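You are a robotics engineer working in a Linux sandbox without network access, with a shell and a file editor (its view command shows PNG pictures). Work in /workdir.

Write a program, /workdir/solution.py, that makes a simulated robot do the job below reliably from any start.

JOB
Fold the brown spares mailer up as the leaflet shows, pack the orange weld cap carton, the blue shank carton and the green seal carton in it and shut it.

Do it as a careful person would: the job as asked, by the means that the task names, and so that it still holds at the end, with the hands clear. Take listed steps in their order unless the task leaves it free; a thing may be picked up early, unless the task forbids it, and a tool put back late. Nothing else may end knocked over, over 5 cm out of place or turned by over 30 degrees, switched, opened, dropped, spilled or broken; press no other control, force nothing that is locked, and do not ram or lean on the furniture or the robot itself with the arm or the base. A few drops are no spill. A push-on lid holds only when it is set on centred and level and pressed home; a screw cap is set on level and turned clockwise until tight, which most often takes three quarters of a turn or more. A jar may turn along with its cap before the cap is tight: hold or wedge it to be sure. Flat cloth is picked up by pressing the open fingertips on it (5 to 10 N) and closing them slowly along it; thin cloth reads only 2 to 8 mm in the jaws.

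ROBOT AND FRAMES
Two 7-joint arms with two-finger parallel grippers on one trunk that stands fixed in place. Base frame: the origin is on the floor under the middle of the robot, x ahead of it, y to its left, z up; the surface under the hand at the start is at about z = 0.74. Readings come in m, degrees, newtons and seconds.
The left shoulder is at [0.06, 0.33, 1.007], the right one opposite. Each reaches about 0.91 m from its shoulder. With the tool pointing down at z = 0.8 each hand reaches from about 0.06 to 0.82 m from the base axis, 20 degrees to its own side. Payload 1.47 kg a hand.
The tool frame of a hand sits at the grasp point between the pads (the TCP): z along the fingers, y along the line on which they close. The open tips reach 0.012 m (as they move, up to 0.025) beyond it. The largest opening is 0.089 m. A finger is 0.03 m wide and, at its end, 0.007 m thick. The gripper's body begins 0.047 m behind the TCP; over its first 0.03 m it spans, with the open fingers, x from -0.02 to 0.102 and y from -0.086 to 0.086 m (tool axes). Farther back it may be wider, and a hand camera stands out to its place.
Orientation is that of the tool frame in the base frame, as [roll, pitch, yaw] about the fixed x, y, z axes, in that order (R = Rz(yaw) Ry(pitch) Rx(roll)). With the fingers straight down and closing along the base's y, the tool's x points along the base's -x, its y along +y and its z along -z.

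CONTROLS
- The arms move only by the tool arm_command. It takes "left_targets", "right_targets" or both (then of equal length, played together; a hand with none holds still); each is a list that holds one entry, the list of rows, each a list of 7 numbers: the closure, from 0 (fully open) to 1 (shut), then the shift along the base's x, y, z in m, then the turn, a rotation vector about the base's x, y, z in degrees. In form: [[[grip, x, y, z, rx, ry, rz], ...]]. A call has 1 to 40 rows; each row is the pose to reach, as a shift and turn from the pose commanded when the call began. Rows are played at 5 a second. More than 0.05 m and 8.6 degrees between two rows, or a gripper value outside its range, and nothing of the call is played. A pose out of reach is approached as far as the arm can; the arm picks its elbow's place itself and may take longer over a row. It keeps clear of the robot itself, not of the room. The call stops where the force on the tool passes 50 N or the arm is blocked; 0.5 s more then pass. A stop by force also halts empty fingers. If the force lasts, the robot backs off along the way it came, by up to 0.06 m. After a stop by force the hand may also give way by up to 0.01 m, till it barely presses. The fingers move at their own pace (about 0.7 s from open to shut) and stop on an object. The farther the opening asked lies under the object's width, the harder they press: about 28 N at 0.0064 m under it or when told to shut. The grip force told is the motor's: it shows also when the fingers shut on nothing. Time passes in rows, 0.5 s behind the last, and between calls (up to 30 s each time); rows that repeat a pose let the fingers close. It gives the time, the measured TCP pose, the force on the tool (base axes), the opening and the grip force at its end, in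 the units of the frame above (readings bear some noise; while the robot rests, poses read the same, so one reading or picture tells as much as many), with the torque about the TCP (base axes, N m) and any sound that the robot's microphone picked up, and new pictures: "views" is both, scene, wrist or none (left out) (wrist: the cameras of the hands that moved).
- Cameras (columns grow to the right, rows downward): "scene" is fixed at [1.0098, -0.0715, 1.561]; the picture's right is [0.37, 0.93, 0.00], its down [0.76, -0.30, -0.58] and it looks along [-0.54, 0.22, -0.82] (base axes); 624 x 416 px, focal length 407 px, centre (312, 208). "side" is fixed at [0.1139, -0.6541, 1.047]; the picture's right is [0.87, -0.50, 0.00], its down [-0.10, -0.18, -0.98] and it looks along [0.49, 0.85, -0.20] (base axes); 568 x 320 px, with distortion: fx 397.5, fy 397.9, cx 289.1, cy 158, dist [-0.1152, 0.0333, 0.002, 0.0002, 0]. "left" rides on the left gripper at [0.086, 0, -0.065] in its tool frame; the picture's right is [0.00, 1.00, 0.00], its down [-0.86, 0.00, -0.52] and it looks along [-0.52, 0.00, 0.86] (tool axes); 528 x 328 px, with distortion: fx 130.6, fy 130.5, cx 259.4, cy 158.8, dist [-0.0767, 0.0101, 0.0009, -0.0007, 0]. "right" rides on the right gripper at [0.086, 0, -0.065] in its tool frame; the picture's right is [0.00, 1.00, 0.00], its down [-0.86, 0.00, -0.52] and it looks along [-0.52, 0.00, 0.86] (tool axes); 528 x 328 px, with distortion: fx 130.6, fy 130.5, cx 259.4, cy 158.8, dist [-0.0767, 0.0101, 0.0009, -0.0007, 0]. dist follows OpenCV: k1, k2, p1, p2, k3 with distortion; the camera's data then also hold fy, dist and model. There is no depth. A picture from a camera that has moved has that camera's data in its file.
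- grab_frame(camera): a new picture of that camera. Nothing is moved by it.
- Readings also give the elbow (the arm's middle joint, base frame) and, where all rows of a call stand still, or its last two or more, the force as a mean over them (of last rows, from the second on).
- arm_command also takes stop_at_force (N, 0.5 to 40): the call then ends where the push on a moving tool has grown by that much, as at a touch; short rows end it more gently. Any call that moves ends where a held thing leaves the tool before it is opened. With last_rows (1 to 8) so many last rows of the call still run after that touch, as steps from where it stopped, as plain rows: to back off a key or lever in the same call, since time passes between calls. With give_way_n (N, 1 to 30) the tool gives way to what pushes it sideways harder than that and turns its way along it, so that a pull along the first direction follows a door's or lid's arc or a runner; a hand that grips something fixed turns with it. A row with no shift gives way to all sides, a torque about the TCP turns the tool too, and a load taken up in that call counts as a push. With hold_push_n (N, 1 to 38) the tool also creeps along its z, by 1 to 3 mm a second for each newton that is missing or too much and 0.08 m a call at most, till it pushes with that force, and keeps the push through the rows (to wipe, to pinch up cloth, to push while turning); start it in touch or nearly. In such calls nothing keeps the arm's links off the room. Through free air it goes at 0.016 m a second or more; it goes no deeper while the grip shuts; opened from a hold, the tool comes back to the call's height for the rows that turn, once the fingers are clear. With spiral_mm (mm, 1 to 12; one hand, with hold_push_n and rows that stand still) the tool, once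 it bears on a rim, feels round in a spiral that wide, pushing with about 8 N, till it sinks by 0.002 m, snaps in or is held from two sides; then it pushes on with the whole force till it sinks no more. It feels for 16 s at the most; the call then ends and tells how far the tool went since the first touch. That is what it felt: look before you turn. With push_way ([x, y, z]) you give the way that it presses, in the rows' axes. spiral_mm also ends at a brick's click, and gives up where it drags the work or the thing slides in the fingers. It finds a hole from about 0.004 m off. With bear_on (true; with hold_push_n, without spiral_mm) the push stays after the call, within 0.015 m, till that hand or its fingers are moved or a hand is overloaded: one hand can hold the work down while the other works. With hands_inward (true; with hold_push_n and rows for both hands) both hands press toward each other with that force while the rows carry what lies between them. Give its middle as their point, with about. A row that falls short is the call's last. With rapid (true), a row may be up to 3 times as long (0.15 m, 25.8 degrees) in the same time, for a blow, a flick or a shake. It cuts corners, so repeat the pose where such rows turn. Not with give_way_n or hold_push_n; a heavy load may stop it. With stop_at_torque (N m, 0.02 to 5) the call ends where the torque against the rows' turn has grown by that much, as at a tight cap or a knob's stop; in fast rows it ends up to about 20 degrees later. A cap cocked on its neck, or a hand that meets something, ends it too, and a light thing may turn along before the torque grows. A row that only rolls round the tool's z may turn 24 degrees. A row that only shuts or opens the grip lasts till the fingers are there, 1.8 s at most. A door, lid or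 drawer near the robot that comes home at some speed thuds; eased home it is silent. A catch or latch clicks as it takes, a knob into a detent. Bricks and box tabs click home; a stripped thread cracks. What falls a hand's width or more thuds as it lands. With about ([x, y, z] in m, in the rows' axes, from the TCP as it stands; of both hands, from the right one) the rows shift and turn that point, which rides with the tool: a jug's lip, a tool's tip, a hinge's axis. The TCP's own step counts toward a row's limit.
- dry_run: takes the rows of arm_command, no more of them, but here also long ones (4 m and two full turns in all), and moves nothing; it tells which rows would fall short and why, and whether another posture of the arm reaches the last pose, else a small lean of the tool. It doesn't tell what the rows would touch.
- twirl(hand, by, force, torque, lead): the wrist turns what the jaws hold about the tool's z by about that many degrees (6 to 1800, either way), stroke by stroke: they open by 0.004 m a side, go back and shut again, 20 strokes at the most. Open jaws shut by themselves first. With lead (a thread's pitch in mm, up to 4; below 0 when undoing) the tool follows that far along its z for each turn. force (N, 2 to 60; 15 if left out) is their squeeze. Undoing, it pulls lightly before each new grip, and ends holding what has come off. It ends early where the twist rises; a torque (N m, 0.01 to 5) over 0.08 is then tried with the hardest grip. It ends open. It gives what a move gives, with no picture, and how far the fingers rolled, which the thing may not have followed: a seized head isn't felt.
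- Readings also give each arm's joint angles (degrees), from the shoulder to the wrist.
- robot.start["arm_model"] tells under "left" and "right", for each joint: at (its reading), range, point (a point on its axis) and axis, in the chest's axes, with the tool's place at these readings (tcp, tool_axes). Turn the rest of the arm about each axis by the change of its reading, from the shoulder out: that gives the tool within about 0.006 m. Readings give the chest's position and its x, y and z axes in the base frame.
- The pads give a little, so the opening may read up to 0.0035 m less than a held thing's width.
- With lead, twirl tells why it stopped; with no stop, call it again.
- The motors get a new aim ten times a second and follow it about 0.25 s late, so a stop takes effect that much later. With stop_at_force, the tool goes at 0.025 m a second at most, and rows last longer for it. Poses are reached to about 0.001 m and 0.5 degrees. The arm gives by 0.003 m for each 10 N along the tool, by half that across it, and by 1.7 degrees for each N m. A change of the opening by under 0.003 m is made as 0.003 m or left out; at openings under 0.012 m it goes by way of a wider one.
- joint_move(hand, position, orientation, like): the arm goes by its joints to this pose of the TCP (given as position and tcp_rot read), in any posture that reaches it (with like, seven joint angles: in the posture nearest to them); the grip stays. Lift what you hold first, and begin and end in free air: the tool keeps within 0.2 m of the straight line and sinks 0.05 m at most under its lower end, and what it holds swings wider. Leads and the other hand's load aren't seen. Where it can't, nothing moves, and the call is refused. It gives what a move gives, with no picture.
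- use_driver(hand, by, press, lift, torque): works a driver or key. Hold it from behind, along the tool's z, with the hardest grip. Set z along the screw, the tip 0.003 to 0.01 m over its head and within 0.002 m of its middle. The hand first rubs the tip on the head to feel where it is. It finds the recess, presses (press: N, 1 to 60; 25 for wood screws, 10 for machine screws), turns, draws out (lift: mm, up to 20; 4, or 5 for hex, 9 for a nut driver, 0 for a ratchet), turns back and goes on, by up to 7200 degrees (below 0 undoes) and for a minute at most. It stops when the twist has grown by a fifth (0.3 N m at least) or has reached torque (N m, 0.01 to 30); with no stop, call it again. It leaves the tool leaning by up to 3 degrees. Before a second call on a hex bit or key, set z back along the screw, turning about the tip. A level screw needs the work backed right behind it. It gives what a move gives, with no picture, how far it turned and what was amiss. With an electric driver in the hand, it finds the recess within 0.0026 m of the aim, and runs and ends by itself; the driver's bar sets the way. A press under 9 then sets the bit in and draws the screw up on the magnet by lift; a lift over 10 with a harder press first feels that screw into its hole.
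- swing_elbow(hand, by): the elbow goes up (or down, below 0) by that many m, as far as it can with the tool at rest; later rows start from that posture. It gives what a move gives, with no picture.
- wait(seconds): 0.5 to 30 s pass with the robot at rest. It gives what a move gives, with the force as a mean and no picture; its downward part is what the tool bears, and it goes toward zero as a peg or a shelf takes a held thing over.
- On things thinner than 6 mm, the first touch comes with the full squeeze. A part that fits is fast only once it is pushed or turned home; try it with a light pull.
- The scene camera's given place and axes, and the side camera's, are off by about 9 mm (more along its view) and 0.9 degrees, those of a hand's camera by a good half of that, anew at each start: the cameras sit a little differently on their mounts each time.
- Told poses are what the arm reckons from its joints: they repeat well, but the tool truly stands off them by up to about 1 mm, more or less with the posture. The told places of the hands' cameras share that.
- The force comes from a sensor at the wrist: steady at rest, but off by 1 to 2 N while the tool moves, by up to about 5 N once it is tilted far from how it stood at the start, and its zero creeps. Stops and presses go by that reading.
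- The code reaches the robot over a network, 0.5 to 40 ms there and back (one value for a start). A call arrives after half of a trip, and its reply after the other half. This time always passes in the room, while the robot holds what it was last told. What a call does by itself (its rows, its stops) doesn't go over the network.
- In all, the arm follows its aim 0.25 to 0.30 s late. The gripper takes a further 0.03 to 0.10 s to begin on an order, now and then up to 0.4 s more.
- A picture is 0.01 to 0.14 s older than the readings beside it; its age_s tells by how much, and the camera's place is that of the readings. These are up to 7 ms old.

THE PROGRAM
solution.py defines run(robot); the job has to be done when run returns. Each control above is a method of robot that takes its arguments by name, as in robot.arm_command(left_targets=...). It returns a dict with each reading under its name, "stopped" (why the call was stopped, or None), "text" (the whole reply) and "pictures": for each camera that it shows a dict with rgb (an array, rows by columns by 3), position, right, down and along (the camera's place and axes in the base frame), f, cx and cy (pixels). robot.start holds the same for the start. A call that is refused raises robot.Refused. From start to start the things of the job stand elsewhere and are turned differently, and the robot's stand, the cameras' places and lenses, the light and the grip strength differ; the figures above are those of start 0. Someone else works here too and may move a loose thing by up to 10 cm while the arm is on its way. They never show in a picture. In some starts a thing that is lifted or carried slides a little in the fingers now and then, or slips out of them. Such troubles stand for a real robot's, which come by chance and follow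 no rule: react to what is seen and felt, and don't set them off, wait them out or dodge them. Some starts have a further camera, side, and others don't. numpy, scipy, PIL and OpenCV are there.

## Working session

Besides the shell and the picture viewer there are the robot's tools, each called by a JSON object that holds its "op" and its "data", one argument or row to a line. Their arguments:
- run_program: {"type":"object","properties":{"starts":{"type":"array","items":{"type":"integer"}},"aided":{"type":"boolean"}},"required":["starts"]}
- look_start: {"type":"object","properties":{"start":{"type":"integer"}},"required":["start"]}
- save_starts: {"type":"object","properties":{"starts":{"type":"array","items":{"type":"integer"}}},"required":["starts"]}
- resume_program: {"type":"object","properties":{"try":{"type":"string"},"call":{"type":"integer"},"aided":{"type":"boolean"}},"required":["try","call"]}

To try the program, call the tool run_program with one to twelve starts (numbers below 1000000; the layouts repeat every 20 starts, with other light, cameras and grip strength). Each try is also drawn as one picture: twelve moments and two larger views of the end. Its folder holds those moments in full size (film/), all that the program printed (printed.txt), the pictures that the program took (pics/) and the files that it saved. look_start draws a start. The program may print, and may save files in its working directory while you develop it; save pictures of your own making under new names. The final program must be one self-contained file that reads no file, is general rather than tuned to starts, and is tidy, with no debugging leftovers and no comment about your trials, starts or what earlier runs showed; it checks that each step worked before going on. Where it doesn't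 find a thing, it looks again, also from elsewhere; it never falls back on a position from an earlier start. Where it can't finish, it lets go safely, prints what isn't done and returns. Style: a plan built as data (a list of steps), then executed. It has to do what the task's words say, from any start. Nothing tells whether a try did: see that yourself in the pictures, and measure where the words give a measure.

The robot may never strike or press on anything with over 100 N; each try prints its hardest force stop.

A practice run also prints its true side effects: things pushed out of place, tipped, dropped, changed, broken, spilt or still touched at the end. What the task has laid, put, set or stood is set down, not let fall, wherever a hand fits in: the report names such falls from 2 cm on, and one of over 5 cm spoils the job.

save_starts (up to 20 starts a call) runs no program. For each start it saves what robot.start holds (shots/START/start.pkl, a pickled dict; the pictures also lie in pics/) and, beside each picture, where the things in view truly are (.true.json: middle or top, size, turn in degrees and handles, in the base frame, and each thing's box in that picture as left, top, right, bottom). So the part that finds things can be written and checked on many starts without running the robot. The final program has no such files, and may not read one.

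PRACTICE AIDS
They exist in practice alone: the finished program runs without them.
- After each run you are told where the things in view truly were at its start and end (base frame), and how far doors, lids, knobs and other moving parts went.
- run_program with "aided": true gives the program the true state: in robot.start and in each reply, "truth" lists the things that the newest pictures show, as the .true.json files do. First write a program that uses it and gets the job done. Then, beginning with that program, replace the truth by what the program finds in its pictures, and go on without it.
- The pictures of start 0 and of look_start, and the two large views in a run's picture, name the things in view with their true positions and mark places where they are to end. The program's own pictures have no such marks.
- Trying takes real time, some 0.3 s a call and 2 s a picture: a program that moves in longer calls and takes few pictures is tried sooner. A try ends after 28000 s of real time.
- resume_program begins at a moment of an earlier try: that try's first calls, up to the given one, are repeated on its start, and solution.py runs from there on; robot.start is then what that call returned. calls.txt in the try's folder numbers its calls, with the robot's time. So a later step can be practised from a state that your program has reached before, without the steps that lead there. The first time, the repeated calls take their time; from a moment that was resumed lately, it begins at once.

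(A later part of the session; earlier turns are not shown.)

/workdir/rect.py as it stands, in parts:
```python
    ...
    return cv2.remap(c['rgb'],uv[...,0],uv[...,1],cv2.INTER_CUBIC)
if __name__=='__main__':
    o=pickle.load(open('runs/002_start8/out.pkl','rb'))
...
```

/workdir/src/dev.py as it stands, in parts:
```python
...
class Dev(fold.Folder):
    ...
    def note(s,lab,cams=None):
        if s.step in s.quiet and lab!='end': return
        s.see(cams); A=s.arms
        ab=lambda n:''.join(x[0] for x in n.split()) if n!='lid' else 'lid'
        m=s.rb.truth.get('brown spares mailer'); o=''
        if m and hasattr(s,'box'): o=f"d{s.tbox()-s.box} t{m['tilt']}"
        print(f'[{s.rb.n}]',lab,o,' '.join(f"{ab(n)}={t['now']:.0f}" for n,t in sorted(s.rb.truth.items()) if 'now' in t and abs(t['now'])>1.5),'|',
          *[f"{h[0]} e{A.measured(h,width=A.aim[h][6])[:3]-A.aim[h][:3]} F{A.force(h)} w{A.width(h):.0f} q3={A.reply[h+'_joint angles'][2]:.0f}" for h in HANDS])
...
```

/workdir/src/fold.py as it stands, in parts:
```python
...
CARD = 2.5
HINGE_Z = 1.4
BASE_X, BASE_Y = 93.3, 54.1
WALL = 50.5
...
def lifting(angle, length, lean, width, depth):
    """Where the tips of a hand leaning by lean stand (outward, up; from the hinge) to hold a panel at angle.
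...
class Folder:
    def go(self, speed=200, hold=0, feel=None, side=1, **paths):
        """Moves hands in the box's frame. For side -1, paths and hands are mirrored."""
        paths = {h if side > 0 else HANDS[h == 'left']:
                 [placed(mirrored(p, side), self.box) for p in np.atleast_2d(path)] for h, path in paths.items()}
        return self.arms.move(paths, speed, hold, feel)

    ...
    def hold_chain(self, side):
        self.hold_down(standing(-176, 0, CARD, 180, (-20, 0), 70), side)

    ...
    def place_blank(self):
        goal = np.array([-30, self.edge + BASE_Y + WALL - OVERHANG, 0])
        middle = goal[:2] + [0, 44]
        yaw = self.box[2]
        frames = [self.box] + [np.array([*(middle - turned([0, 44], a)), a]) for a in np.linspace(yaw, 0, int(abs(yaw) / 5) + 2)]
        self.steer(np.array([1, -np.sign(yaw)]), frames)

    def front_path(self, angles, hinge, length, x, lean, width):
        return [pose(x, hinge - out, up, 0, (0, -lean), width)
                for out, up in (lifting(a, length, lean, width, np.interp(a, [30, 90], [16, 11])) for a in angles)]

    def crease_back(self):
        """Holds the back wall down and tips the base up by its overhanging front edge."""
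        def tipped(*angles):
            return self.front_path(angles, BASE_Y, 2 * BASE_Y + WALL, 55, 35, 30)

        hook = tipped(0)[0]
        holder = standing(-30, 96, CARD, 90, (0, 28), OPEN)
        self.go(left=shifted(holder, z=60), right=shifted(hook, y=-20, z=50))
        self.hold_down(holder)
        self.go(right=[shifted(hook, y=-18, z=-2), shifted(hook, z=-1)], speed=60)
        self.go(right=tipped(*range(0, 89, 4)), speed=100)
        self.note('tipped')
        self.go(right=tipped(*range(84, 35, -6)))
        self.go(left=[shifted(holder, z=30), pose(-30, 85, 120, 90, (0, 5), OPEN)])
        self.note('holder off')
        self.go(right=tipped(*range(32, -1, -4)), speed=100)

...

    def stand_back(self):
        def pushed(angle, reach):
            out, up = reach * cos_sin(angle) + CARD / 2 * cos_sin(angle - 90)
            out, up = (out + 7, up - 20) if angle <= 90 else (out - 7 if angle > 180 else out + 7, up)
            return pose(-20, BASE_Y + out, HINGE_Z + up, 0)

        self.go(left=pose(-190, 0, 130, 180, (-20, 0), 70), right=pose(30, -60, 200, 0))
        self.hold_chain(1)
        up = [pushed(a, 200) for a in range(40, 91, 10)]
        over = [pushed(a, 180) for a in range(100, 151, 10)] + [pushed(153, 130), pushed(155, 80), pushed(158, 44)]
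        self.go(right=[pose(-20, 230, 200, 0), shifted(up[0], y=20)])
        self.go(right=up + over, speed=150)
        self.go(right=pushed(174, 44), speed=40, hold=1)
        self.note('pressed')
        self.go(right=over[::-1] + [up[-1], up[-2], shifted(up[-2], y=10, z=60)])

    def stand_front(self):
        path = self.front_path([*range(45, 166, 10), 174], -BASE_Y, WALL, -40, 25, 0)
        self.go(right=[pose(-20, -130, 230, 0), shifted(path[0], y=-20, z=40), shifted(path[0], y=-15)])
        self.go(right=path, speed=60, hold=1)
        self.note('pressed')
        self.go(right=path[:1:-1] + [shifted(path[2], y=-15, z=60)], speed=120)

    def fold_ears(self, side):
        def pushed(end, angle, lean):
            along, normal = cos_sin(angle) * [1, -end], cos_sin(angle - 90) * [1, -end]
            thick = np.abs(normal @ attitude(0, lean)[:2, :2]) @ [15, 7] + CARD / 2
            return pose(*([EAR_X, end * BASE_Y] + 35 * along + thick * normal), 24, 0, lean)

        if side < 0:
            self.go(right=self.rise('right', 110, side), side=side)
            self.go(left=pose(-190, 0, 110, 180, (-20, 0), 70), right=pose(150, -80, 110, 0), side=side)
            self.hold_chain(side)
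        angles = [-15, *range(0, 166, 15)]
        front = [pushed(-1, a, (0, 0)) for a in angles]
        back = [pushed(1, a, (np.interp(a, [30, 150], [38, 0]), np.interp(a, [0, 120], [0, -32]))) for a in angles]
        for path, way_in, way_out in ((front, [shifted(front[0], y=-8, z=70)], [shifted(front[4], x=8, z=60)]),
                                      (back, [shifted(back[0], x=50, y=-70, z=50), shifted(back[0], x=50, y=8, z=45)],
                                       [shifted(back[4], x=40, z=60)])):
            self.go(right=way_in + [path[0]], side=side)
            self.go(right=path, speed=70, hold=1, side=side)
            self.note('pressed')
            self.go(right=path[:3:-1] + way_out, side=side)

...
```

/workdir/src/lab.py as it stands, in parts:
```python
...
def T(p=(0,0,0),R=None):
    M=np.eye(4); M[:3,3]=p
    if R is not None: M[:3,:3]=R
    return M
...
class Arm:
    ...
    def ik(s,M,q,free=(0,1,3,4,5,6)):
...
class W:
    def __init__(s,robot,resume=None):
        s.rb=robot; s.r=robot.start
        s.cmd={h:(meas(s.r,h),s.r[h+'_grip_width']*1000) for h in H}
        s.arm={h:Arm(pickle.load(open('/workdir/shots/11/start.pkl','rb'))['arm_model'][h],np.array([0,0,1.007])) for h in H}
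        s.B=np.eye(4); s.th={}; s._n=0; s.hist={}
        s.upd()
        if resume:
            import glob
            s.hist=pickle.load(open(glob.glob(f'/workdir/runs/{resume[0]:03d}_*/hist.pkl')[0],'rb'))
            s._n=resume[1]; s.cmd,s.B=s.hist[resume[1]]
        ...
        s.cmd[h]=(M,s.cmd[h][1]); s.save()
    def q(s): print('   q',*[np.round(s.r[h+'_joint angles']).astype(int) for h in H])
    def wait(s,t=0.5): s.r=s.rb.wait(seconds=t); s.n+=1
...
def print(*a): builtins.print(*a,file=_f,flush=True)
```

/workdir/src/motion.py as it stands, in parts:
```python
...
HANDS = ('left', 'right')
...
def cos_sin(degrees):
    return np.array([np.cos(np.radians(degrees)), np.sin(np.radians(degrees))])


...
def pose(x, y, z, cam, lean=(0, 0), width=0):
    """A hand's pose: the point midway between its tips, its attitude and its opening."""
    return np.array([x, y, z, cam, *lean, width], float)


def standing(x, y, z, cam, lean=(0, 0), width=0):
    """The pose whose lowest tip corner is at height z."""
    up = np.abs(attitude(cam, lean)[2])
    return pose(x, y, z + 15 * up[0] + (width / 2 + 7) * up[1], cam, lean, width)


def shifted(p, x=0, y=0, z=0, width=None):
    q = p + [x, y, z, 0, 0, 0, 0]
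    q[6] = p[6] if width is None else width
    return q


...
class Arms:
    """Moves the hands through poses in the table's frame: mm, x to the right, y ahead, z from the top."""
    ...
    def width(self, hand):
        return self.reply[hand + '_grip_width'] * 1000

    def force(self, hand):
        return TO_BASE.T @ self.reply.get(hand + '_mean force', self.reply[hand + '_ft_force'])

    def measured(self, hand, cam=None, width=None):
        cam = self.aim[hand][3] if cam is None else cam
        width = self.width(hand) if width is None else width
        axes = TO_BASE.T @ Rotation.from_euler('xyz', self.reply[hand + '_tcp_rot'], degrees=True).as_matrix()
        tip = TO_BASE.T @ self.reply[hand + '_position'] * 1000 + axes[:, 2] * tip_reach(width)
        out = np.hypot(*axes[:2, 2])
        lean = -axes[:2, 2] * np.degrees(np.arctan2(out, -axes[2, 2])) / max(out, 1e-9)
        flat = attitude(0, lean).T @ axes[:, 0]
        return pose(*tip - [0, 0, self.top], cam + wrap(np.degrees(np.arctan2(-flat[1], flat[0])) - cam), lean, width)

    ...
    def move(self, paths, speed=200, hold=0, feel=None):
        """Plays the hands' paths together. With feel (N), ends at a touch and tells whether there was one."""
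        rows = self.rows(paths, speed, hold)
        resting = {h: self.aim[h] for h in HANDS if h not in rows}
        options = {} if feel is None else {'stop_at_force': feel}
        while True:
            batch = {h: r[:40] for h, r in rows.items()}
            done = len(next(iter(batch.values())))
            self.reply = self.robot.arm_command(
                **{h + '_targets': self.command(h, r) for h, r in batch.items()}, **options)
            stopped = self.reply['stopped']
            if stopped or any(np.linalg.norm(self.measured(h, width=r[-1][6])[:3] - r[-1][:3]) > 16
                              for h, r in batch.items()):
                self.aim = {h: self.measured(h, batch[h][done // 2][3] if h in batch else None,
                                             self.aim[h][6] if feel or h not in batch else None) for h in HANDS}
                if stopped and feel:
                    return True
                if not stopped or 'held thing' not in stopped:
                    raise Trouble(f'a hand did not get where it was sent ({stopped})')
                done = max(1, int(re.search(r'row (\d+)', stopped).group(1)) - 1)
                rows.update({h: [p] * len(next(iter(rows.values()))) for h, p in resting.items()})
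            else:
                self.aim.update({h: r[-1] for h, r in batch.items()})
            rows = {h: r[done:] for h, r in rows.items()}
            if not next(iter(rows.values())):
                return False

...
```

```bash
cd /workdir; ./L
```

```text
== 0 home [] @0
== 1 locate [] @3
== 2 place_blank [] @4
[9] end d[0. -0.6 1.] t0 | l e[0.6 -0.2 1.1] F[-0.1 -0.1 0.1] w0 q3=10 r e[-0.1 -0.3 0.6] F[0. 0.2 0.2] w0 q3=9
== 3 crease_back [] @9
[15] tipped d[-1. 55.4 1.] t83 bw=51 fw=3 lid=32 | l e[2.4 3.5 10.5] F[-0.9 -3.1 18.8] w89 q3=9 r e[0.2 -0.2 0.5] F[-1. -1.3 0.] w28 q3=78
[18] holder off d[0. 10.4 1.] t33 bw=21 lid=12 | l e[-0.3 -0.3 0.7] F[-0.4 -0.4 -0.1] w88 q3=9 r e[0. -0.1 -0.1] F[-0.8 0.3 -0.1] w28 q3=83
[20] end d[1. 1.4 1.] t0 bw=20 lid=12 | l e[0.8 -0.1 1.2] F[0.2 -0.4 0.5] w89 q3=9 r e[-0.4 -0. -0.] F[-1.1 0.7 -0.5] w28 q3=115
== 4 crease_front [] @20
[24] raised d[1. 2.4 2.] t0 bw=20 fw=91 lid=12 | l e[2.6 4.1 10.4] F[-1.1 -0.8 20.1] w89 q3=8 r e[0.2 -1.3 0.2] F[0.4 -4.4 0.3] w29 q3=99
[27] end d[1. 2.4 2.] t0 bw=20 fw=44 lid=12 | l e[0.4 0.4 0.1] F[0. 0.2 0.1] w89 q3=11 r e[0.1 0.2 0.6] F[-0.7 0.4 -0.3] w28 q3=69
== 5 stand_back [] @27
[34] pressed d[1. 2.4 2.] t0 bw=20 fw=44 lid=12 | l e[1.4 3.8 9.6] F[2.7 -3.4 27.2] w74 q3=-2 r e[0.4 -0.4 0.7] F[-0.3 0.2 0.] w0 q3=44
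[36] end d[1. 2.4 2.] t0 bw=20 fw=44 lid=12 | l e[1.4 3.8 9.6] F[2.8 -3.5 27.6] w74 q3=-2 r e[0.2 -0.1 0.5] F[0.4 0.6 -0.1] w0 q3=53
== 6 stand_front [] @36
[39] pressed d[0. 13.4 5.] t0 bw=20 fw=142 lfe=-9 lid=12 rfe=-9 | l e[1.6 4.6 9.3] F[2.7 -1.2 24.4] w73 q3=-2 r e[-1.4 -1.7 11.] F[8. -11.6 25.5] w0 q3=123
[41] end d[0. 13.4 5.] t0 bw=20 fw=75 lid=12 | l e[1.7 4.8 9.3] F[3.1 -1.6 25.1] w74 q3=-2 r e[0.2 -0.6 0.7] F[-0.4 0.2 -0.5] w0 q3=96
== 7 fold_ears [1] @41
```

```bash
cd /workdir; python3 - <<'E'
s=open('src/fold.py').read()
s=s.replace("standing(-30, 96, CARD","standing(-30, 73, CARD")
a=s.index("    def stand_back"); b=s.index("    def fold_ears")
s=s[:a]+'''    def stand_back(self):
        def pushed(angle, reach):
            out, up = reach * cos_sin(angle) + CARD / 2 * cos_sin(angle - 90)
            return pose(-30, BASE_Y + out + 7, HINGE_Z + up - (24 if angle <= 90 else 0), 0, (0, 10))

        self.go(left=pose(-190, 0, 130, 180, (-20, 0), 70), right=pose(30, -60, 200, 0))
        self.hold_chain(1)
        up = [pushed(a, 200) for a in range(30, 91, 10)]
        over = [pushed(a, 176) for a in (100, 110, 122)] + [pushed(124, 110), pushed(124, 46)]
        self.go(right=[pose(-30, 240, 200, 0), shifted(up[0], y=12)])
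        self.go(right=up + over, speed=150)
        self.note('over')
        for a, r in ((135, 44), (145, 42), (155, 40), (165, 39), (175, 38), (185, 38)):
            self.go(right=pushed(a, r), speed=40, hold=2)
            self.note(f'pressed {a}')
            if self.arms.force('right')[2] > 24: break
        self.go(right=over[::-1] + [up[-1], up[-2], up[-3], shifted(up[-3], y=10, z=60)])

    def stand_front(self):
        def pushed(angle, reach):
            out, up = lifting(angle, reach, 25, 0, 0)
            return pose(-50, -BASE_Y - out, up, 0, (0, -25))

        path = self.front_path([38, *range(45, 126, 10)], -BASE_Y, WALL, -50, 25, 0)
        self.go(right=[pose(-30, 150, 230, 0), pose(-30, -130, 230, 0), shifted(path[0], y=-20, z=40), shifted(path[0], y=-15)])
        self.go(right=path, speed=60, hold=1)
        self.note('over')
        for a, r in ((135, 39), (145, 37), (155, 36), (165, 35), (175, 35), (185, 35)):
            self.go(right=pushed(a, r), speed=40, hold=2)
            self.note(f'pressed {a}')
            if self.arms.force('right')[2] > 24: break
        self.go(right=path[:2:-1] + [shifted(path[3], y=-15, z=60)], speed=120)

'''+s[b:]
open('src/fold.py','w').write(s)
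E
./D "resume=(30,3),stop=7,cams=('right',)"
```

```text
(no output)
```

{"op": "resume_program", "data": {
  "try": "030_start11",
  "call": 9,
  "aided": true
}}

```text
start 11: the program ran to its end; ended at 69 s after 28 calls; force stops 0; side effects: spares mailer lid is still touched; spares mailer left inner is still touched; picture: runs/031_start11/film.png
truly, at the start (base frame, m): brown spares mailer middle [0.445, 0.05, 0.741], turned -99.0 degrees; orange weld cap carton middle [0.409, 0.374, 0.753], turned 71.0 degrees; brown spares mailer inside top [0.449, 0.05, 0.743], turned -99.0 degrees; blue shank carton middle [0.387, -0.355, 0.753], turned 2.0 degrees; green seal carton middle [0.615, 0.353, 0.75], turned -17.0 degrees; brown spares mailer right wall top middle [0.422, -0.096, 0.741], turned to 0.0 degrees (shut 90.0, open 0.0); brown spares mailer right inner wall middle [0.418, -0.124, 0.741], turned to 0.0 degrees (shut 90.0, open 0.0); brown spares mailer right outer wall middle [0.427, -0.067, 0.741], turned to -0.0 degrees (shut 90.0, open 0.0); brown spares mailer right back ear middle [0.505, -0.074, 0.741], turned to 0.0 degrees (shut 90.0, open 0.0); brown spares mailer right front ear middle [0.35, -0.049, 0.741], turned to -0.0 degrees (shut 90.0, open 0.0); brown spares mailer left inner wall middle [0.473, 0.224, 0.741], turned to 0.0 degrees (shut 90.0, open 0.0); brown spares mailer right lid wing middle [0.586, -0.074, 0.741], turned to 0.0 degrees (shut 90.0, open 0.0); brown spares mailer left wall top middle [0.468, 0.196, 0.741], turned to 0.0 degrees (shut 90.0, open 0.0); brown spares mailer back wall middle [0.524, 0.038, 0.741], turned to -0.0 degrees (shut 90.0, open 0.0); brown spares mailer left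 back ear middle [0.54, 0.15, 0.741], turned to 0.0 degrees (shut 90.0, open 0.0); brown spares mailer left outer wall middle [0.464, 0.168, 0.741], turned to -0.0 degrees (shut 90.0, open 0.0)
truly, at the end (base frame, m): brown spares mailer middle [0.375, 0.031, 0.742], turned -89.0 degrees; orange weld cap carton middle [0.409, 0.374, 0.753], turned 71.0 degrees; brown spares mailer inside top [0.379, 0.031, 0.743], turned -89.0 degrees; blue shank carton middle [0.387, -0.355, 0.753], turned 2.0 degrees; green seal carton middle [0.615, 0.353, 0.75], turned -17.0 degrees; brown spares mailer left inner wall middle [0.371, 0.207, 0.741], turned to 0.2 degrees (shut 90.0, open 0.0); brown spares mailer left wall top middle [0.372, 0.179, 0.741], turned to -0.2 degrees (shut 90.0, open 0.0); brown spares mailer lid middle [0.372, 0.031, 0.828], turned to 4.1 degrees (shut 90.0, open 0.0); brown spares mailer back wall middle [0.416, 0.032, 0.763], turned to 121.6 degrees (shut 90.0, open 0.0); brown spares mailer left outer wall middle [0.373, 0.15, 0.742], turned to 0.0 degrees (shut 90.0, open 0.0); brown spares mailer left back ear middle [0.414, 0.145, 0.762], turned to 0.3 degrees (shut 90.0, open 0.0); brown spares mailer left lid wing middle [0.369, 0.131, 0.828], turned to 0.2 degrees (shut 90.0, open 0.0); brown spares mailer left front ear middle [0.302, 0.143, 0.759], turned to 0.0 degrees (shut 90.0, open 0.0); brown spares mailer tuck flap middle [0.328, 0.03, 0.888], turned to 1.2 degrees (shut 90.0, open 0.0); brown spares mailer front wall middle [0.304, 0.029, 0.76], turned to 45.6 degrees (shut 90.0, open 0.0); brown spares mailer right lid wing middle [0.373, -0.069, 0.829], turned to 0.0 degrees (shut 90.0, open 0.0)
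truly, parts that move: brown spares mailer right wall top turns from 90 (shut) to 0 (open) degrees: 0 at the start, 0 to 0 on the way, 0 at the end; brown spares mailer right inner wall turns from 90 (shut) to 0 (open) degrees: 0 at the start, 0 to 0 on the way, -0 at the end; brown spares mailer right outer wall turns from 90 (shut) to 0 (open) degrees: -0 at the start, -0 to 0.5 on the way, 0.5 at the end; brown spares mailer right back ear turns from 90 (shut) to 0 (open) degrees: 0 at the start, 0 to 0 on the way, 0 at the end; brown spares mailer right front ear turns from 90 (shut) to 0 (open) degrees: -0 at the start, -0 to -0 on the way, 0 at the end; brown spares mailer left inner wall turns from 90 (shut) to 0 (open) degrees: 0 at the start, 0 to 0.2 on the way, 0.2 at the end; brown spares mailer right lid wing turns from 90 (shut) to 0 (open) degrees: 0 at the start, 0 to 0 on the way, 0 at the end; brown spares mailer left wall top turns from 90 (shut) to 0 (open) degrees: 0 at the start, -0.2 to 0 on the way, -0.2 at the end
```

```bash
cd /workdir; ./L | sed 's/| l .* r e/| e/'
```

```text
== 3 crease_back [] @9
[15] tipped d[-1. 50.4 1.] t87 bw=86 fw=4 | e[0.1 0.1 0.4] F[-0.6 -0.6 -0.1] w28 q3=78
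[18] holder off d[-1. 10.4 0.] t38 bw=37 | e[0.2 0.5 0.5] F[-0.8 0.5 -0.4] w28 q3=83
[20] end d[-1. -0.6 1.] t0 bw=36 | e[-0.2 0.4 -0.3] F[-1. 0.5 0.] w28 q3=115
== 4 crease_front [] @20
[24] raised d[0. 1.4 1.] t0 bw=36 fw=94 | e[0.2 -1.1 0.2] F[0.3 -4.1 -1.] w29 q3=99
[27] end d[-1. -0.6 1.] t0 bw=36 fw=46 | e[0.3 0.2 0.5] F[-1. 0.3 -0.6] w28 q3=69
== 5 stand_back [] @27
 ! 31 right hand out of reach, approached as far as the arm can: row 12 (row 12: the arm is stretched; short by 0.016 m and 1.0 degrees)
[33] over d[-1. -0.6 1.] t0 bw=115 fw=46 lid=4 | e[1.3 -1.6 15.2] F[0.8 1.9 1.8] w0 q3=43
Traceback (most recent call last):
 File "/workdir/src/fold.py", line 118, in stand_back
 self.go(right=pushed(a, r), speed=40, hold=2)
 ~~~~~~~^^^^^^^^^^^^^^^^^^^^^^^^^^^^^^^^^^^^^^
 File "/workdir/src/fold.py", line 27, in go
 return self.arms.move(paths, speed, hold, feel)
 ~~~~~~~~~~~~~~^^^^^^^^^^^^^^^^^^^^^^^^^^
 File "/workdir/src/motion.py", line 139, in move
 raise Trouble(f'a hand did not get where it was sent ({stopped})')
motion.Trouble: a hand did not get where it was sent (None)

[19. 2. -3. 156. 52. 25. 58.] [8. 33. 42. 108. -19. 54. 149.]
[37] fail d[-1. -0.6 1.] t0 bw=122 fw=46 lid=4 | e[0. 0. 0.] F[-0.1 1.1 2.1] w0 q3=42
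```

```bash
cd /workdir; cat > src/fake.py <<'E'
"""offline reach check: python3 fake.py"""
import sys,pickle,numpy as np
from scipy.spatial.transform import Rotation as Ro
from lab import Arm,T
from motion import *
import fold
st=pickle.load(open('/workdir/shots/11/start.pkl','rb'))
class Fake:
    class Refused(Exception): pass
    def __init__(s):
        s.A={h:Arm(st['arm_model'][h],np.array([0,0,1.007])) for h in HANDS}
        s.q={h:np.array(st[h+'_joint angles']) for h in HANDS}
        s.M={h:T(np.array(st[h+'_position'])*1000,Ro.from_euler('xyz',st[h+'_tcp_rot'],degrees=True).as_matrix()) for h in HANDS}
        s.w={h:88.8 for h in HANDS}; s.start=s.rep(); s.n=0; s.reset()
    def reset(s): s.stat={h:[] for h in HANDS}; s.bad=[]
    def rep(s):
        r={'stopped':None,'text':''}
        for h in HANDS:
            r[h+'_position']=s.M[h][:3,3]/1000; r[h+'_tcp_rot']=Ro.from_matrix(s.M[h][:3,:3]).as_euler('xyz',degrees=True); r[h+'_grip_width']=s.w[h]/1000; r[h+'_ft_force']=np.zeros(3)
        return r
    def joint_move(s,hand,position,orientation,like):
        s.M[hand]=T(np.array(position)*1000,Ro.from_euler('xyz',orientation,degrees=True).as_matrix())
        s.q[hand],ok=s.A[hand].ik(s.M[hand],like)
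        if not ok: s.bad.append((hand,'jm'))
        return s.rep()
    def arm_command(s,**k):
        s.n+=1
        for h in HANDS:
            if h+'_targets' not in k: continue
            C=s.M[h]; rows=k[h+'_targets'][0]; prev=C
            for i,r in enumerate(rows):
                M=T(C[:3,3]+np.array(r[1:4])*1000,Ro.from_rotvec(r[4:],degrees=True).as_matrix()@C[:3,:3])
                if np.linalg.norm(M[:3,3]-prev[:3,3])>50 or np.degrees(Ro.from_matrix(M[:3,:3]@prev[:3,:3].T).magnitude())>8.6: s.bad.append((h,'long row',s.n))
                prev=M; s.M[h]=M; s.w[h]=(1-r[0])*88.8
                if i%2 and i<len(rows)-1: continue
                q0=s.q[h]; q,ok=s.A[h].ik(M,q0)
                if not ok or np.abs(q-q0).max()>100: s.bad.append((h,s.n,i,np.round(q).astype(int).tolist(),np.round(M[:3,3]).tolist()))
                s.q[h]=q; s.stat[h].append(q)
        return s.rep()
class J(fold.Folder):
    def note(s,*a): pass
    def locate(s): s.box=np.array([0,s.edge+130,20.])
if __name__=='__main__':
    want=sys.argv[1:]
    for edge in (190,370):
        f=Fake(); j=J(); j.arms=Arms(f); j.edge=edge
        for name,*a in fold.PLAN:
            f.reset(); getattr(j,name)(*a)
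            o=' '.join(f"{h[0]}: q4 {Q[:,3].min():.0f}..{Q[:,3].max():.0f} q5 {Q[:,4].min():.0f}..{Q[:,4].max():.0f} q6 {Q[:,5].min():.0f}..{Q[:,5].max():.0f} q7 {Q[:,6].min():.0f}..{Q[:,6].max():.0f}" for h in HANDS for Q in [np.array(f.stat[h])] if len(Q))
            if not want or name in want or f.bad: print(edge,name,*a,o,'BAD %d'%len(f.bad) if f.bad else '',f.bad[:1] or '')
E
cd src; time python3 fake.py
```

```text
190 home l: q4 132..132 q5 0..0 q6 73..73 q7 103..103 r: q4 132..132 q5 -0..-0 q6 73..73 q7 103..103  
190 locate   
190 place_blank l: q4 138..169 q5 0..0 q6 21..68 q7 105..122 r: q4 138..173 q5 -0..0 q6 21..69 q7 106..143  
190 crease_back l: q4 121..156 q5 1..19 q6 40..67 q7 21..110 r: q4 151..172 q5 -70..-3 q6 34..46 q7 -176..171 BAD 1 [('right', 6, 6, [71, -26, 0, 170, -29, 34, -176], [184.0, -83.0, 823.0])]
190 crease_front l: q4 143..156 q5 -8..2 q6 16..45 q7 42..57 r: q4 155..158 q5 -70..-43 q6 37..57 q7 -152..-122  
190 stand_back l: q4 154..177 q5 -2..65 q6 20..57 q7 54..87 r: q4 79..155 q5 -40..13 q6 40..80 q7 -173..179 BAD 1 [('right', 19, 6, [77, -26, 0, 149, -21, 54, 179], [191.0, -13.0, 934.0])]
190 stand_front r: q4 95..139 q5 -53..4 q6 30..75 q7 -162..180 BAD 2 [('right', 31, 10, [82, -10, 0, 136, -12, 53, 180], [147.0, 68.0, 924.0])]
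190 fold_ears 1 r: q4 145..175 q5 -120..165 q6 4..46 q7 -166..174 BAD 3 [('right', 40, 2, [73, -19, 0, 157, -15, 40, 174], [184.0, -22.0, 857.0])]
190 fold_ears -1 l: q4 159..179 q5 -139..144 q6 6..62 q7 -139..144 r: q4 169..176 q5 27..76 q6 15..43 q7 58..98 BAD 2 [('left', 54, 8, [36, -11, 0, 165, -139, 7, -96], [279.0, 132.0, 785.0])]
190 roll_side -1 l: q4 164..186 q5 -18..76 q6 19..63 q7 -165..179 r: q4 148..174 q5 -0..49 q6 21..46 q7 81..153 BAD 7 [('left', 57, 28, [-18, -44, 0, 180, 47, 60, 178], [270.0, 263.0, 847.0])]
190 roll_side 1 l: q4 158..167 q5 -9..7 q6 25..48 q7 -124..148 r: q4 149..186 q5 -19..97 q6 18..52 q7 -176..162 BAD 11 [('right', 72, 24, [37, -51, 0, 182, 33, 33, -72], [247.0, -144.0, 855.0])]
370 home l: q4 132..132 q5 0..0 q6 73..73 q7 103..103 r: q4 132..132 q5 -0..-0 q6 73..73 q7 103..103  
370 locate   
370 place_blank l: q4 125..136 q5 0..0 q6 29..67 q7 104..110 r: q4 130..147 q5 -0..0 q6 25..67 q7 104..121  
370 crease_back l: q4 75..122 q5 1..12 q6 46..86 q7 20..101 r: q4 131..154 q5 -93..-2 q6 20..35 q7 -178..178 BAD 5 [('right', 6, 10, [46, -2, 0, 152, -59, 21, -170], [350.0, -54.0, 815.0])]
370 crease_front l: q4 111..128 q5 -4..2 q6 25..50 q7 29..37 r: q4 141..150 q5 -92..-55 q6 25..35 q7 -171..-132  
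370 stand_back l: q4 127..142 q5 -0..46 q6 28..48 q7 39..77 r: q4 29..148 q5 -49..8 q6 35..97 q7 -176..172 BAD 11 [('right', 19, 0, [55, -13, 0, 148, -49, 35, -176], [352.0, -23.0, 906.0])]
370 stand_front r: q4 -88..18 q5 -27..3 q6 103..148 q7 125..148 BAD 34 [('right', 31, 0, [35, 61, 0, 18, 3, 105, 125], [602.0, 60.0, 992.0])]
370 fold_ears 1 r: q4 -105..-80 q5 -23..45 q6 90..146 q7 112..138 BAD 37 [('right', 40, 0, [63, 133, 0, -89, -22, 125, 138], [356.0, 46.0, 855.0])]
370 fold_ears -1 l: q4 123..150 q5 -110..175 q6 -2..52 q7 -154..124 r: q4 -98..-94 q5 22..33 q6 118..135 q7 113..119 BAD 10 [('right', 47, 0, [5, 142, 0, -98, 33, 120, 116], [478.0, -156.0, 854.0])]
370 roll_side -1 l: q4 138..149 q5 -11..72 q6 21..51 q7 -172..174 r: q4 -97..-80 q5 -0..28 q6 124..140 q7 115..133 BAD 35 [('right', 56, 0, [11, 147, 0, -97, 24, 124, 115], [451.0, -154.0, 792.0])]
370 roll_side 1 l: q4 134..141 q5 -7..8 q6 29..47 q7 -145..127 r: q4 -107..-80 q5 -7..49 q6 106..139 q7 -171..133 BAD 52 [('right', 71, 0, [43, 121, 0, -80, 0, 139, 133], [400.0, -15.0, 875.0])]
real	0m2.747s
user	0m2.399s
sys	0m0.144s
```

```bash
cd /workdir; python3 - <<'E'
s=open('src/motion.py').read()
s=s.replace("""            if stopped or any(np.linalg.norm(self.measured(h, width=r[-1][6])[:3] - r[-1][:3]) > 16
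                              for h, r in batch.items()):""","""            if stopped or 'short by' in self.reply['text']:""")
open('src/motion.py','w').write(s)
s=open('src/fold.py').read()
s=s.replace("return [pose(x, hinge - out, up, 0, (0, -lean), width)","return [pose(x, hinge - out, up, 180, (0, -lean), width)")
s=s.replace("self.go(left=shifted(holder, z=60), right=shifted(hook, y=-20, z=50))","self.go(right=pose(150, -60, 90, 180))\n        self.go(left=shifted(holder, z=60), right=shifted(hook, y=-20, z=50))")
a=s.index("    def stand_back"); b=s.index("    def fold_ears")
s=s[:a]+'''    def stand_back(self):
        def pushed(angle, reach):
            out, up = reach * cos_sin(angle) + CARD / 2 * cos_sin(angle - 90)
            far = np.interp(reach, [60, 176], [0, 1])
            return pose(80 * far - 40, BASE_Y + out + 7, HINGE_Z + up - (24 if angle <= 90 else 0), 0, (15 * far, 10 - 10 * far))

        self.go(left=pose(-190, 0, 130, 180, (-20, 0), 70), right=pose(150, -60, 130, 180))
        self.hold_chain(1)
        up = [pushed(a, 200) for a in range(30, 91, 10)]
        over = [pushed(a, 176) for a in (100, 110, 122)] + [pushed(126, 110), pushed(124, 46)]
        self.go(right=[pose(160, 60, 130, 0, (15, 0)), shifted(up[0], x=100, y=12, z=40), shifted(up[0], y=12, z=40), shifted(up[0], y=12)])
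        self.go(right=up + over, speed=150)
        self.note('over')
        for a, r in ((135, 44), (145, 42), (155, 40), (165, 39), (175, 38), (185, 38)):
            self.go(right=pushed(a, r), speed=40, hold=2)
            self.note(f'pressed {a}')
            if self.arms.force('right')[2] > 24: break
        self.go(right=over[::-1] + [up[-1], up[-2], up[-3], shifted(up[-3], y=10, z=40), shifted(up[-3], x=150, y=10, z=40)])

    def stand_front(self):
        def pushed(angle, reach, depth=0):
            out, up = reach * cos_sin(angle) + CARD / 2 * cos_sin(angle - 90) - depth * cos_sin(70) + 15 * cos_sin(-20)
            return pose(-50, -BASE_Y - out, HINGE_Z + up, 270, (0, -20))

        path = [pushed(a, WALL, 12) for a in (38, 50, 60, 70)] + [pushed(a, 40) for a in range(80, 126, 15)]
        self.go(right=[pose(200, -60, 150, 0), pose(200, -60, 150, 270), shifted(path[0], y=-12, z=80), shifted(path[0], y=-12)])
        self.go(right=path, speed=60, hold=1)
        self.note('over')
        for a, r in ((135, 39), (145, 37), (155, 36), (165, 35), (175, 35), (185, 35)):
            self.go(right=pushed(a, r), speed=40, hold=2)
            self.note(f'pressed {a}')
            if self.arms.force('right')[2] > 24: break
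        self.go(right=path[:2:-1] + [shifted(path[3], y=-15, z=60)], speed=120)

'''+s[b:]
s=s.replace("goal = np.array([-30,","goal = np.array([-10,")
open('src/fold.py','w').write(s)
E
cd src; python3 fake.py crease_back crease_front stand_back stand_front | grep -v "ears\|roll"; cd ..; ./D "resume=(30,3),stop=7,cams=('right',)"
```

```text
190 crease_back l: q4 118..155 q5 1..19 q6 40..67 q7 23..113 r: q4 154..174 q5 -72..-0 q6 36..48 q7 -39..132  
190 crease_front l: q4 140..153 q5 -8..2 q6 17..45 q7 44..59 r: q4 159..162 q5 -71..-43 q6 37..58 q7 27..59  
190 stand_back l: q4 151..176 q5 -2..69 q6 18..54 q7 55..91 r: q4 115..167 q5 -40..22 q6 38..59 q7 -39..135  
190 stand_front r: q4 140..168 q5 -48..14 q6 26..69 q7 -138..124  
370 crease_back l: q4 72..120 q5 1..12 q6 46..87 q7 21..103 r: q4 133..155 q5 -96..-0 q6 20..42 q7 -60..111  
370 crease_front l: q4 108..126 q5 -4..2 q6 27..51 q7 31..39 r: q4 144..153 q5 -96..-55 q6 23..34 q7 8..50  
370 stand_back l: q4 124..142 q5 -1..47 q6 27..47 q7 41..80 r: q4 60..153 q5 -51..20 q6 32..66 q7 -60..125  
370 stand_front r: q4 109..146 q5 -44..14 q6 22..61 q7 -157..108  
```

{"op": "resume_program", "data": {
  "try": "030_start11",
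  "call": 9,
  "aided": true
}}

```text
start 11: the program ran to its end; ended at 112 s after 55 calls; force stops 0; side effects: spares mailer left inner is still touched; picture: runs/032_start11/film.png
truly, at the start (base frame, m): brown spares mailer middle [0.445, 0.05, 0.741], turned -99.0 degrees; orange weld cap carton middle [0.409, 0.374, 0.753], turned 71.0 degrees; brown spares mailer inside top [0.449, 0.05, 0.743], turned -99.0 degrees; blue shank carton middle [0.387, -0.355, 0.753], turned 2.0 degrees; green seal carton middle [0.615, 0.353, 0.75], turned -17.0 degrees; brown spares mailer right wall top middle [0.422, -0.096, 0.741], turned to 0.0 degrees (shut 90.0, open 0.0); brown spares mailer right inner wall middle [0.418, -0.124, 0.741], turned to 0.0 degrees (shut 90.0, open 0.0); brown spares mailer right outer wall middle [0.427, -0.067, 0.741], turned to -0.0 degrees (shut 90.0, open 0.0); brown spares mailer right back ear middle [0.505, -0.074, 0.741], turned to 0.0 degrees (shut 90.0, open 0.0); brown spares mailer right front ear middle [0.35, -0.049, 0.741], turned to -0.0 degrees (shut 90.0, open 0.0); brown spares mailer left inner wall middle [0.473, 0.224, 0.741], turned to 0.0 degrees (shut 90.0, open 0.0); brown spares mailer right lid wing middle [0.586, -0.074, 0.741], turned to 0.0 degrees (shut 90.0, open 0.0); brown spares mailer left wall top middle [0.468, 0.196, 0.741], turned to 0.0 degrees (shut 90.0, open 0.0); brown spares mailer back wall middle [0.524, 0.038, 0.741], turned to -0.0 degrees (shut 90.0, open 0.0); brown spares mailer left back ear middle [0.54, 0.15, 0.741], turned to 0.0 degrees (shut 90.0, open 0.0); brown spares mailer left outer wall middle [0.464, 0.168, 0.741], turned to -0.0 degrees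 (shut 90.0, open 0.0)
truly, at the end (base frame, m): brown spares mailer middle [0.385, 0.031, 0.742], turned -86.0 degrees; orange weld cap carton middle [0.409, 0.374, 0.753], turned 71.0 degrees; brown spares mailer inside top [0.389, 0.032, 0.743], turned -86.0 degrees; blue shank carton middle [0.387, -0.355, 0.753], turned 2.0 degrees; green seal carton middle [0.615, 0.353, 0.75], turned -17.0 degrees; brown spares mailer left inner wall middle [0.373, 0.207, 0.741], turned to 0.0 degrees (shut 90.0, open 0.0); brown spares mailer left wall top middle [0.375, 0.179, 0.741], turned to -0.0 degrees (shut 90.0, open 0.0); brown spares mailer left outer wall middle [0.377, 0.15, 0.741], turned to -0.0 degrees (shut 90.0, open 0.0); brown spares mailer left back ear middle [0.438, 0.149, 0.765], turned to -6.8 degrees (shut 90.0, open 0.0); brown spares mailer left front ear middle [0.317, 0.14, 0.765], turned to -7.1 degrees (shut 90.0, open 0.0); brown spares mailer front wall middle [0.328, 0.027, 0.766], turned to 81.3 degrees (shut 90.0, open 0.0); brown spares mailer left lid wing middle [0.447, 0.137, 0.845], turned to 0.2 degrees (shut 90.0, open 0.0); brown spares mailer back wall middle [0.443, 0.036, 0.767], turned to 81.1 degrees (shut 90.0, open 0.0); brown spares mailer lid middle [0.454, 0.036, 0.844], turned to 1.3 degrees (shut 90.0, open 0.0); brown spares mailer right front ear middle [0.333, -0.086, 0.765], turned to -7.1 degrees (shut 90.0, open 0.0); brown spares mailer tuck flap middle [0.464, 0.037, 0.918], turned to 1.1 degrees (shut 90.0, open 0.0)
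truly, parts that move: brown spares mailer right wall top turns from 90 (shut) to 0 (open) degrees: 0 at the start, 0 to 0 on the way, 0 at the end; brown spares mailer right inner wall turns from 90 (shut) to 0 (open) degrees: 0 at the start, 0 to 0 on the way, -0 at the end; brown spares mailer right outer wall turns from 90 (shut) to 0 (open) degrees: -0 at the start, -0 to 0.6 on the way, -0 at the end; brown spares mailer right back ear turns from 90 (shut) to 0 (open) degrees: 0 at the start, -22.5 to 0 on the way, -22.5 at the end; brown spares mailer right front ear turns from 90 (shut) to 0 (open) degrees: -0 at the start, -22.9 to -0 on the way, -7.1 at the end; brown spares mailer left inner wall turns from 90 (shut) to 0 (open) degrees: 0 at the start, 0 to 0.1 on the way, 0 at the end; brown spares mailer right lid wing turns from 90 (shut) to 0 (open) degrees: 0 at the start, 0 to 0 on the way, 0 at the end; brown spares mailer left wall top turns from 90 (shut) to 0 (open) degrees: 0 at the start, -0.1 to 0 on the way, -0 at the end
```

```bash
cd /workdir; ./L | sed 's/| l .* r e/| e/'
```

```text
== 3 crease_back [] @9
[16] tipped d[0. 51.4 1.] t86 bw=86 fw=4 | e[0.7 -0.1 0.3] F[-0.1 -0.6 -0.2] w28 q3=42
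[19] holder off d[-1. 10.4 1.] t38 bw=38 | e[-0.3 -0.1 0.] F[-0.8 0.3 -0.4] w28 q3=55
[21] end d[0. -0.6 1.] t0 bw=36 | e[0.2 -0.4 -0.3] F[-0.9 0.1 -0.2] w28 q3=66
== 4 crease_front [] @21
[25] raised d[0. 1.4 2.] t0 bw=36 fw=91 | e[-0.6 -2.3 0.] F[-0.5 -4.4 -1.6] w29 q3=77
[28] end d[0. -0.6 2.] t0 bw=36 fw=44 | e[0.2 0. 0.2] F[-1. 0.3 -0.5] w28 q3=42
== 5 stand_back [] @28
[34] over d[0. -0.6 2.] t0 bw=119 fw=44 lid=2 | e[0.2 1.4 1.1] F[1.1 1.8 1.9] w0 q3=15
[36] pressed 135 d[0. -0.6 2.] t0 bw=127 fw=44 lid=2 | e[-0.4 1.2 2.3] F[0.3 1.5 3.3] w0 q3=15
[38] pressed 145 d[0. -0.6 2.] t0 bw=135 fw=44 lid=2 | e[-0.6 1.3 3.7] F[0.2 1.6 5.] w0 q3=15
[40] pressed 155 d[0. -0.6 2.] t0 bw=139 fw=44 lbe=-4 lid=2 | e[-1. 3.2 7.2] F[1.5 2.2 10.1] w0 q3=15
[42] pressed 165 d[0. -0.6 2.] t0 bw=142 fw=44 lbe=-10 lid=2 | e[-2.4 5.3 10.5] F[2.1 2.6 15.6] w0 q3=15
[44] pressed 175 d[0. -0.6 2.] t0 bw=144 fw=44 lbe=-16 lid=2 rbe=-16 | e[-2.7 6.5 14.3] F[3. 3.5 20.5] w0 q3=15
[46] pressed 185 d[0. -0.6 2.] t0 bw=147 fw=44 lbe=-22 lid=2 rbe=-22 | e[-3.7 8.3 17.8] F[3.6 3.3 26.9] w0 q3=14
[48] end d[0. -2.6 1.] t0 bw=82 fw=44 lbe=-7 | e[-0.5 -0.2 0.8] F[-0.1 -0.1 -0.1] w0 q3=3
== 6 stand_front [] @48
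[52] over d[-1. 9.4 4.] t0 bw=81 fw=114 lbe=-7 | e[0.5 -1.7 1.] F[0.3 -4.4 -0.3] w0 q3=-16
[54] pressed 135 d[-1. 9.4 4.] t0 bw=81 fw=125 lbe=-7 | e[-0.3 0.2 2.8] F[1. -3.1 2.1] w0 q3=-17
[56] pressed 145 d[-1. 9.4 4.] t0 bw=81 fw=135 lbe=-7 | e[-1. 1.5 4.6] F[0.3 -1.7 4.4] w0 q3=-17
[58] pressed 155 d[-1. 9.4 4.] t0 bw=81 fw=140 lbe=-7 lfe=-5 rfe=-5 | e[-1.3 1.3 8.] F[3.3 -4.1 11.8] w0 q3=-17
[60] pressed 165 d[-1. 9.4 4.] t0 bw=81 fw=144 lbe=-7 lfe=-13 rfe=-13 | e[-1.7 1.7 11.7] F[6.9 -5.7 19.7] w0 q3=-18
[62] pressed 175 d[-1. 9.4 4.] t0 bw=81 fw=148 lbe=-7 lfe=-23 rfe=-23 | e[-1.8 1.9 15.5] F[10. -7.3 27.1] w0 q3=-18
[64] end d[-1. 9.4 4.] t0 bw=81 fw=81 lbe=-7 lfe=-7 rfe=-7 | e[0.1 0.4 0.5] F[-0.3 0.6 -0.3] w0 q3=-12
== 7 fold_ears [1] @64
```

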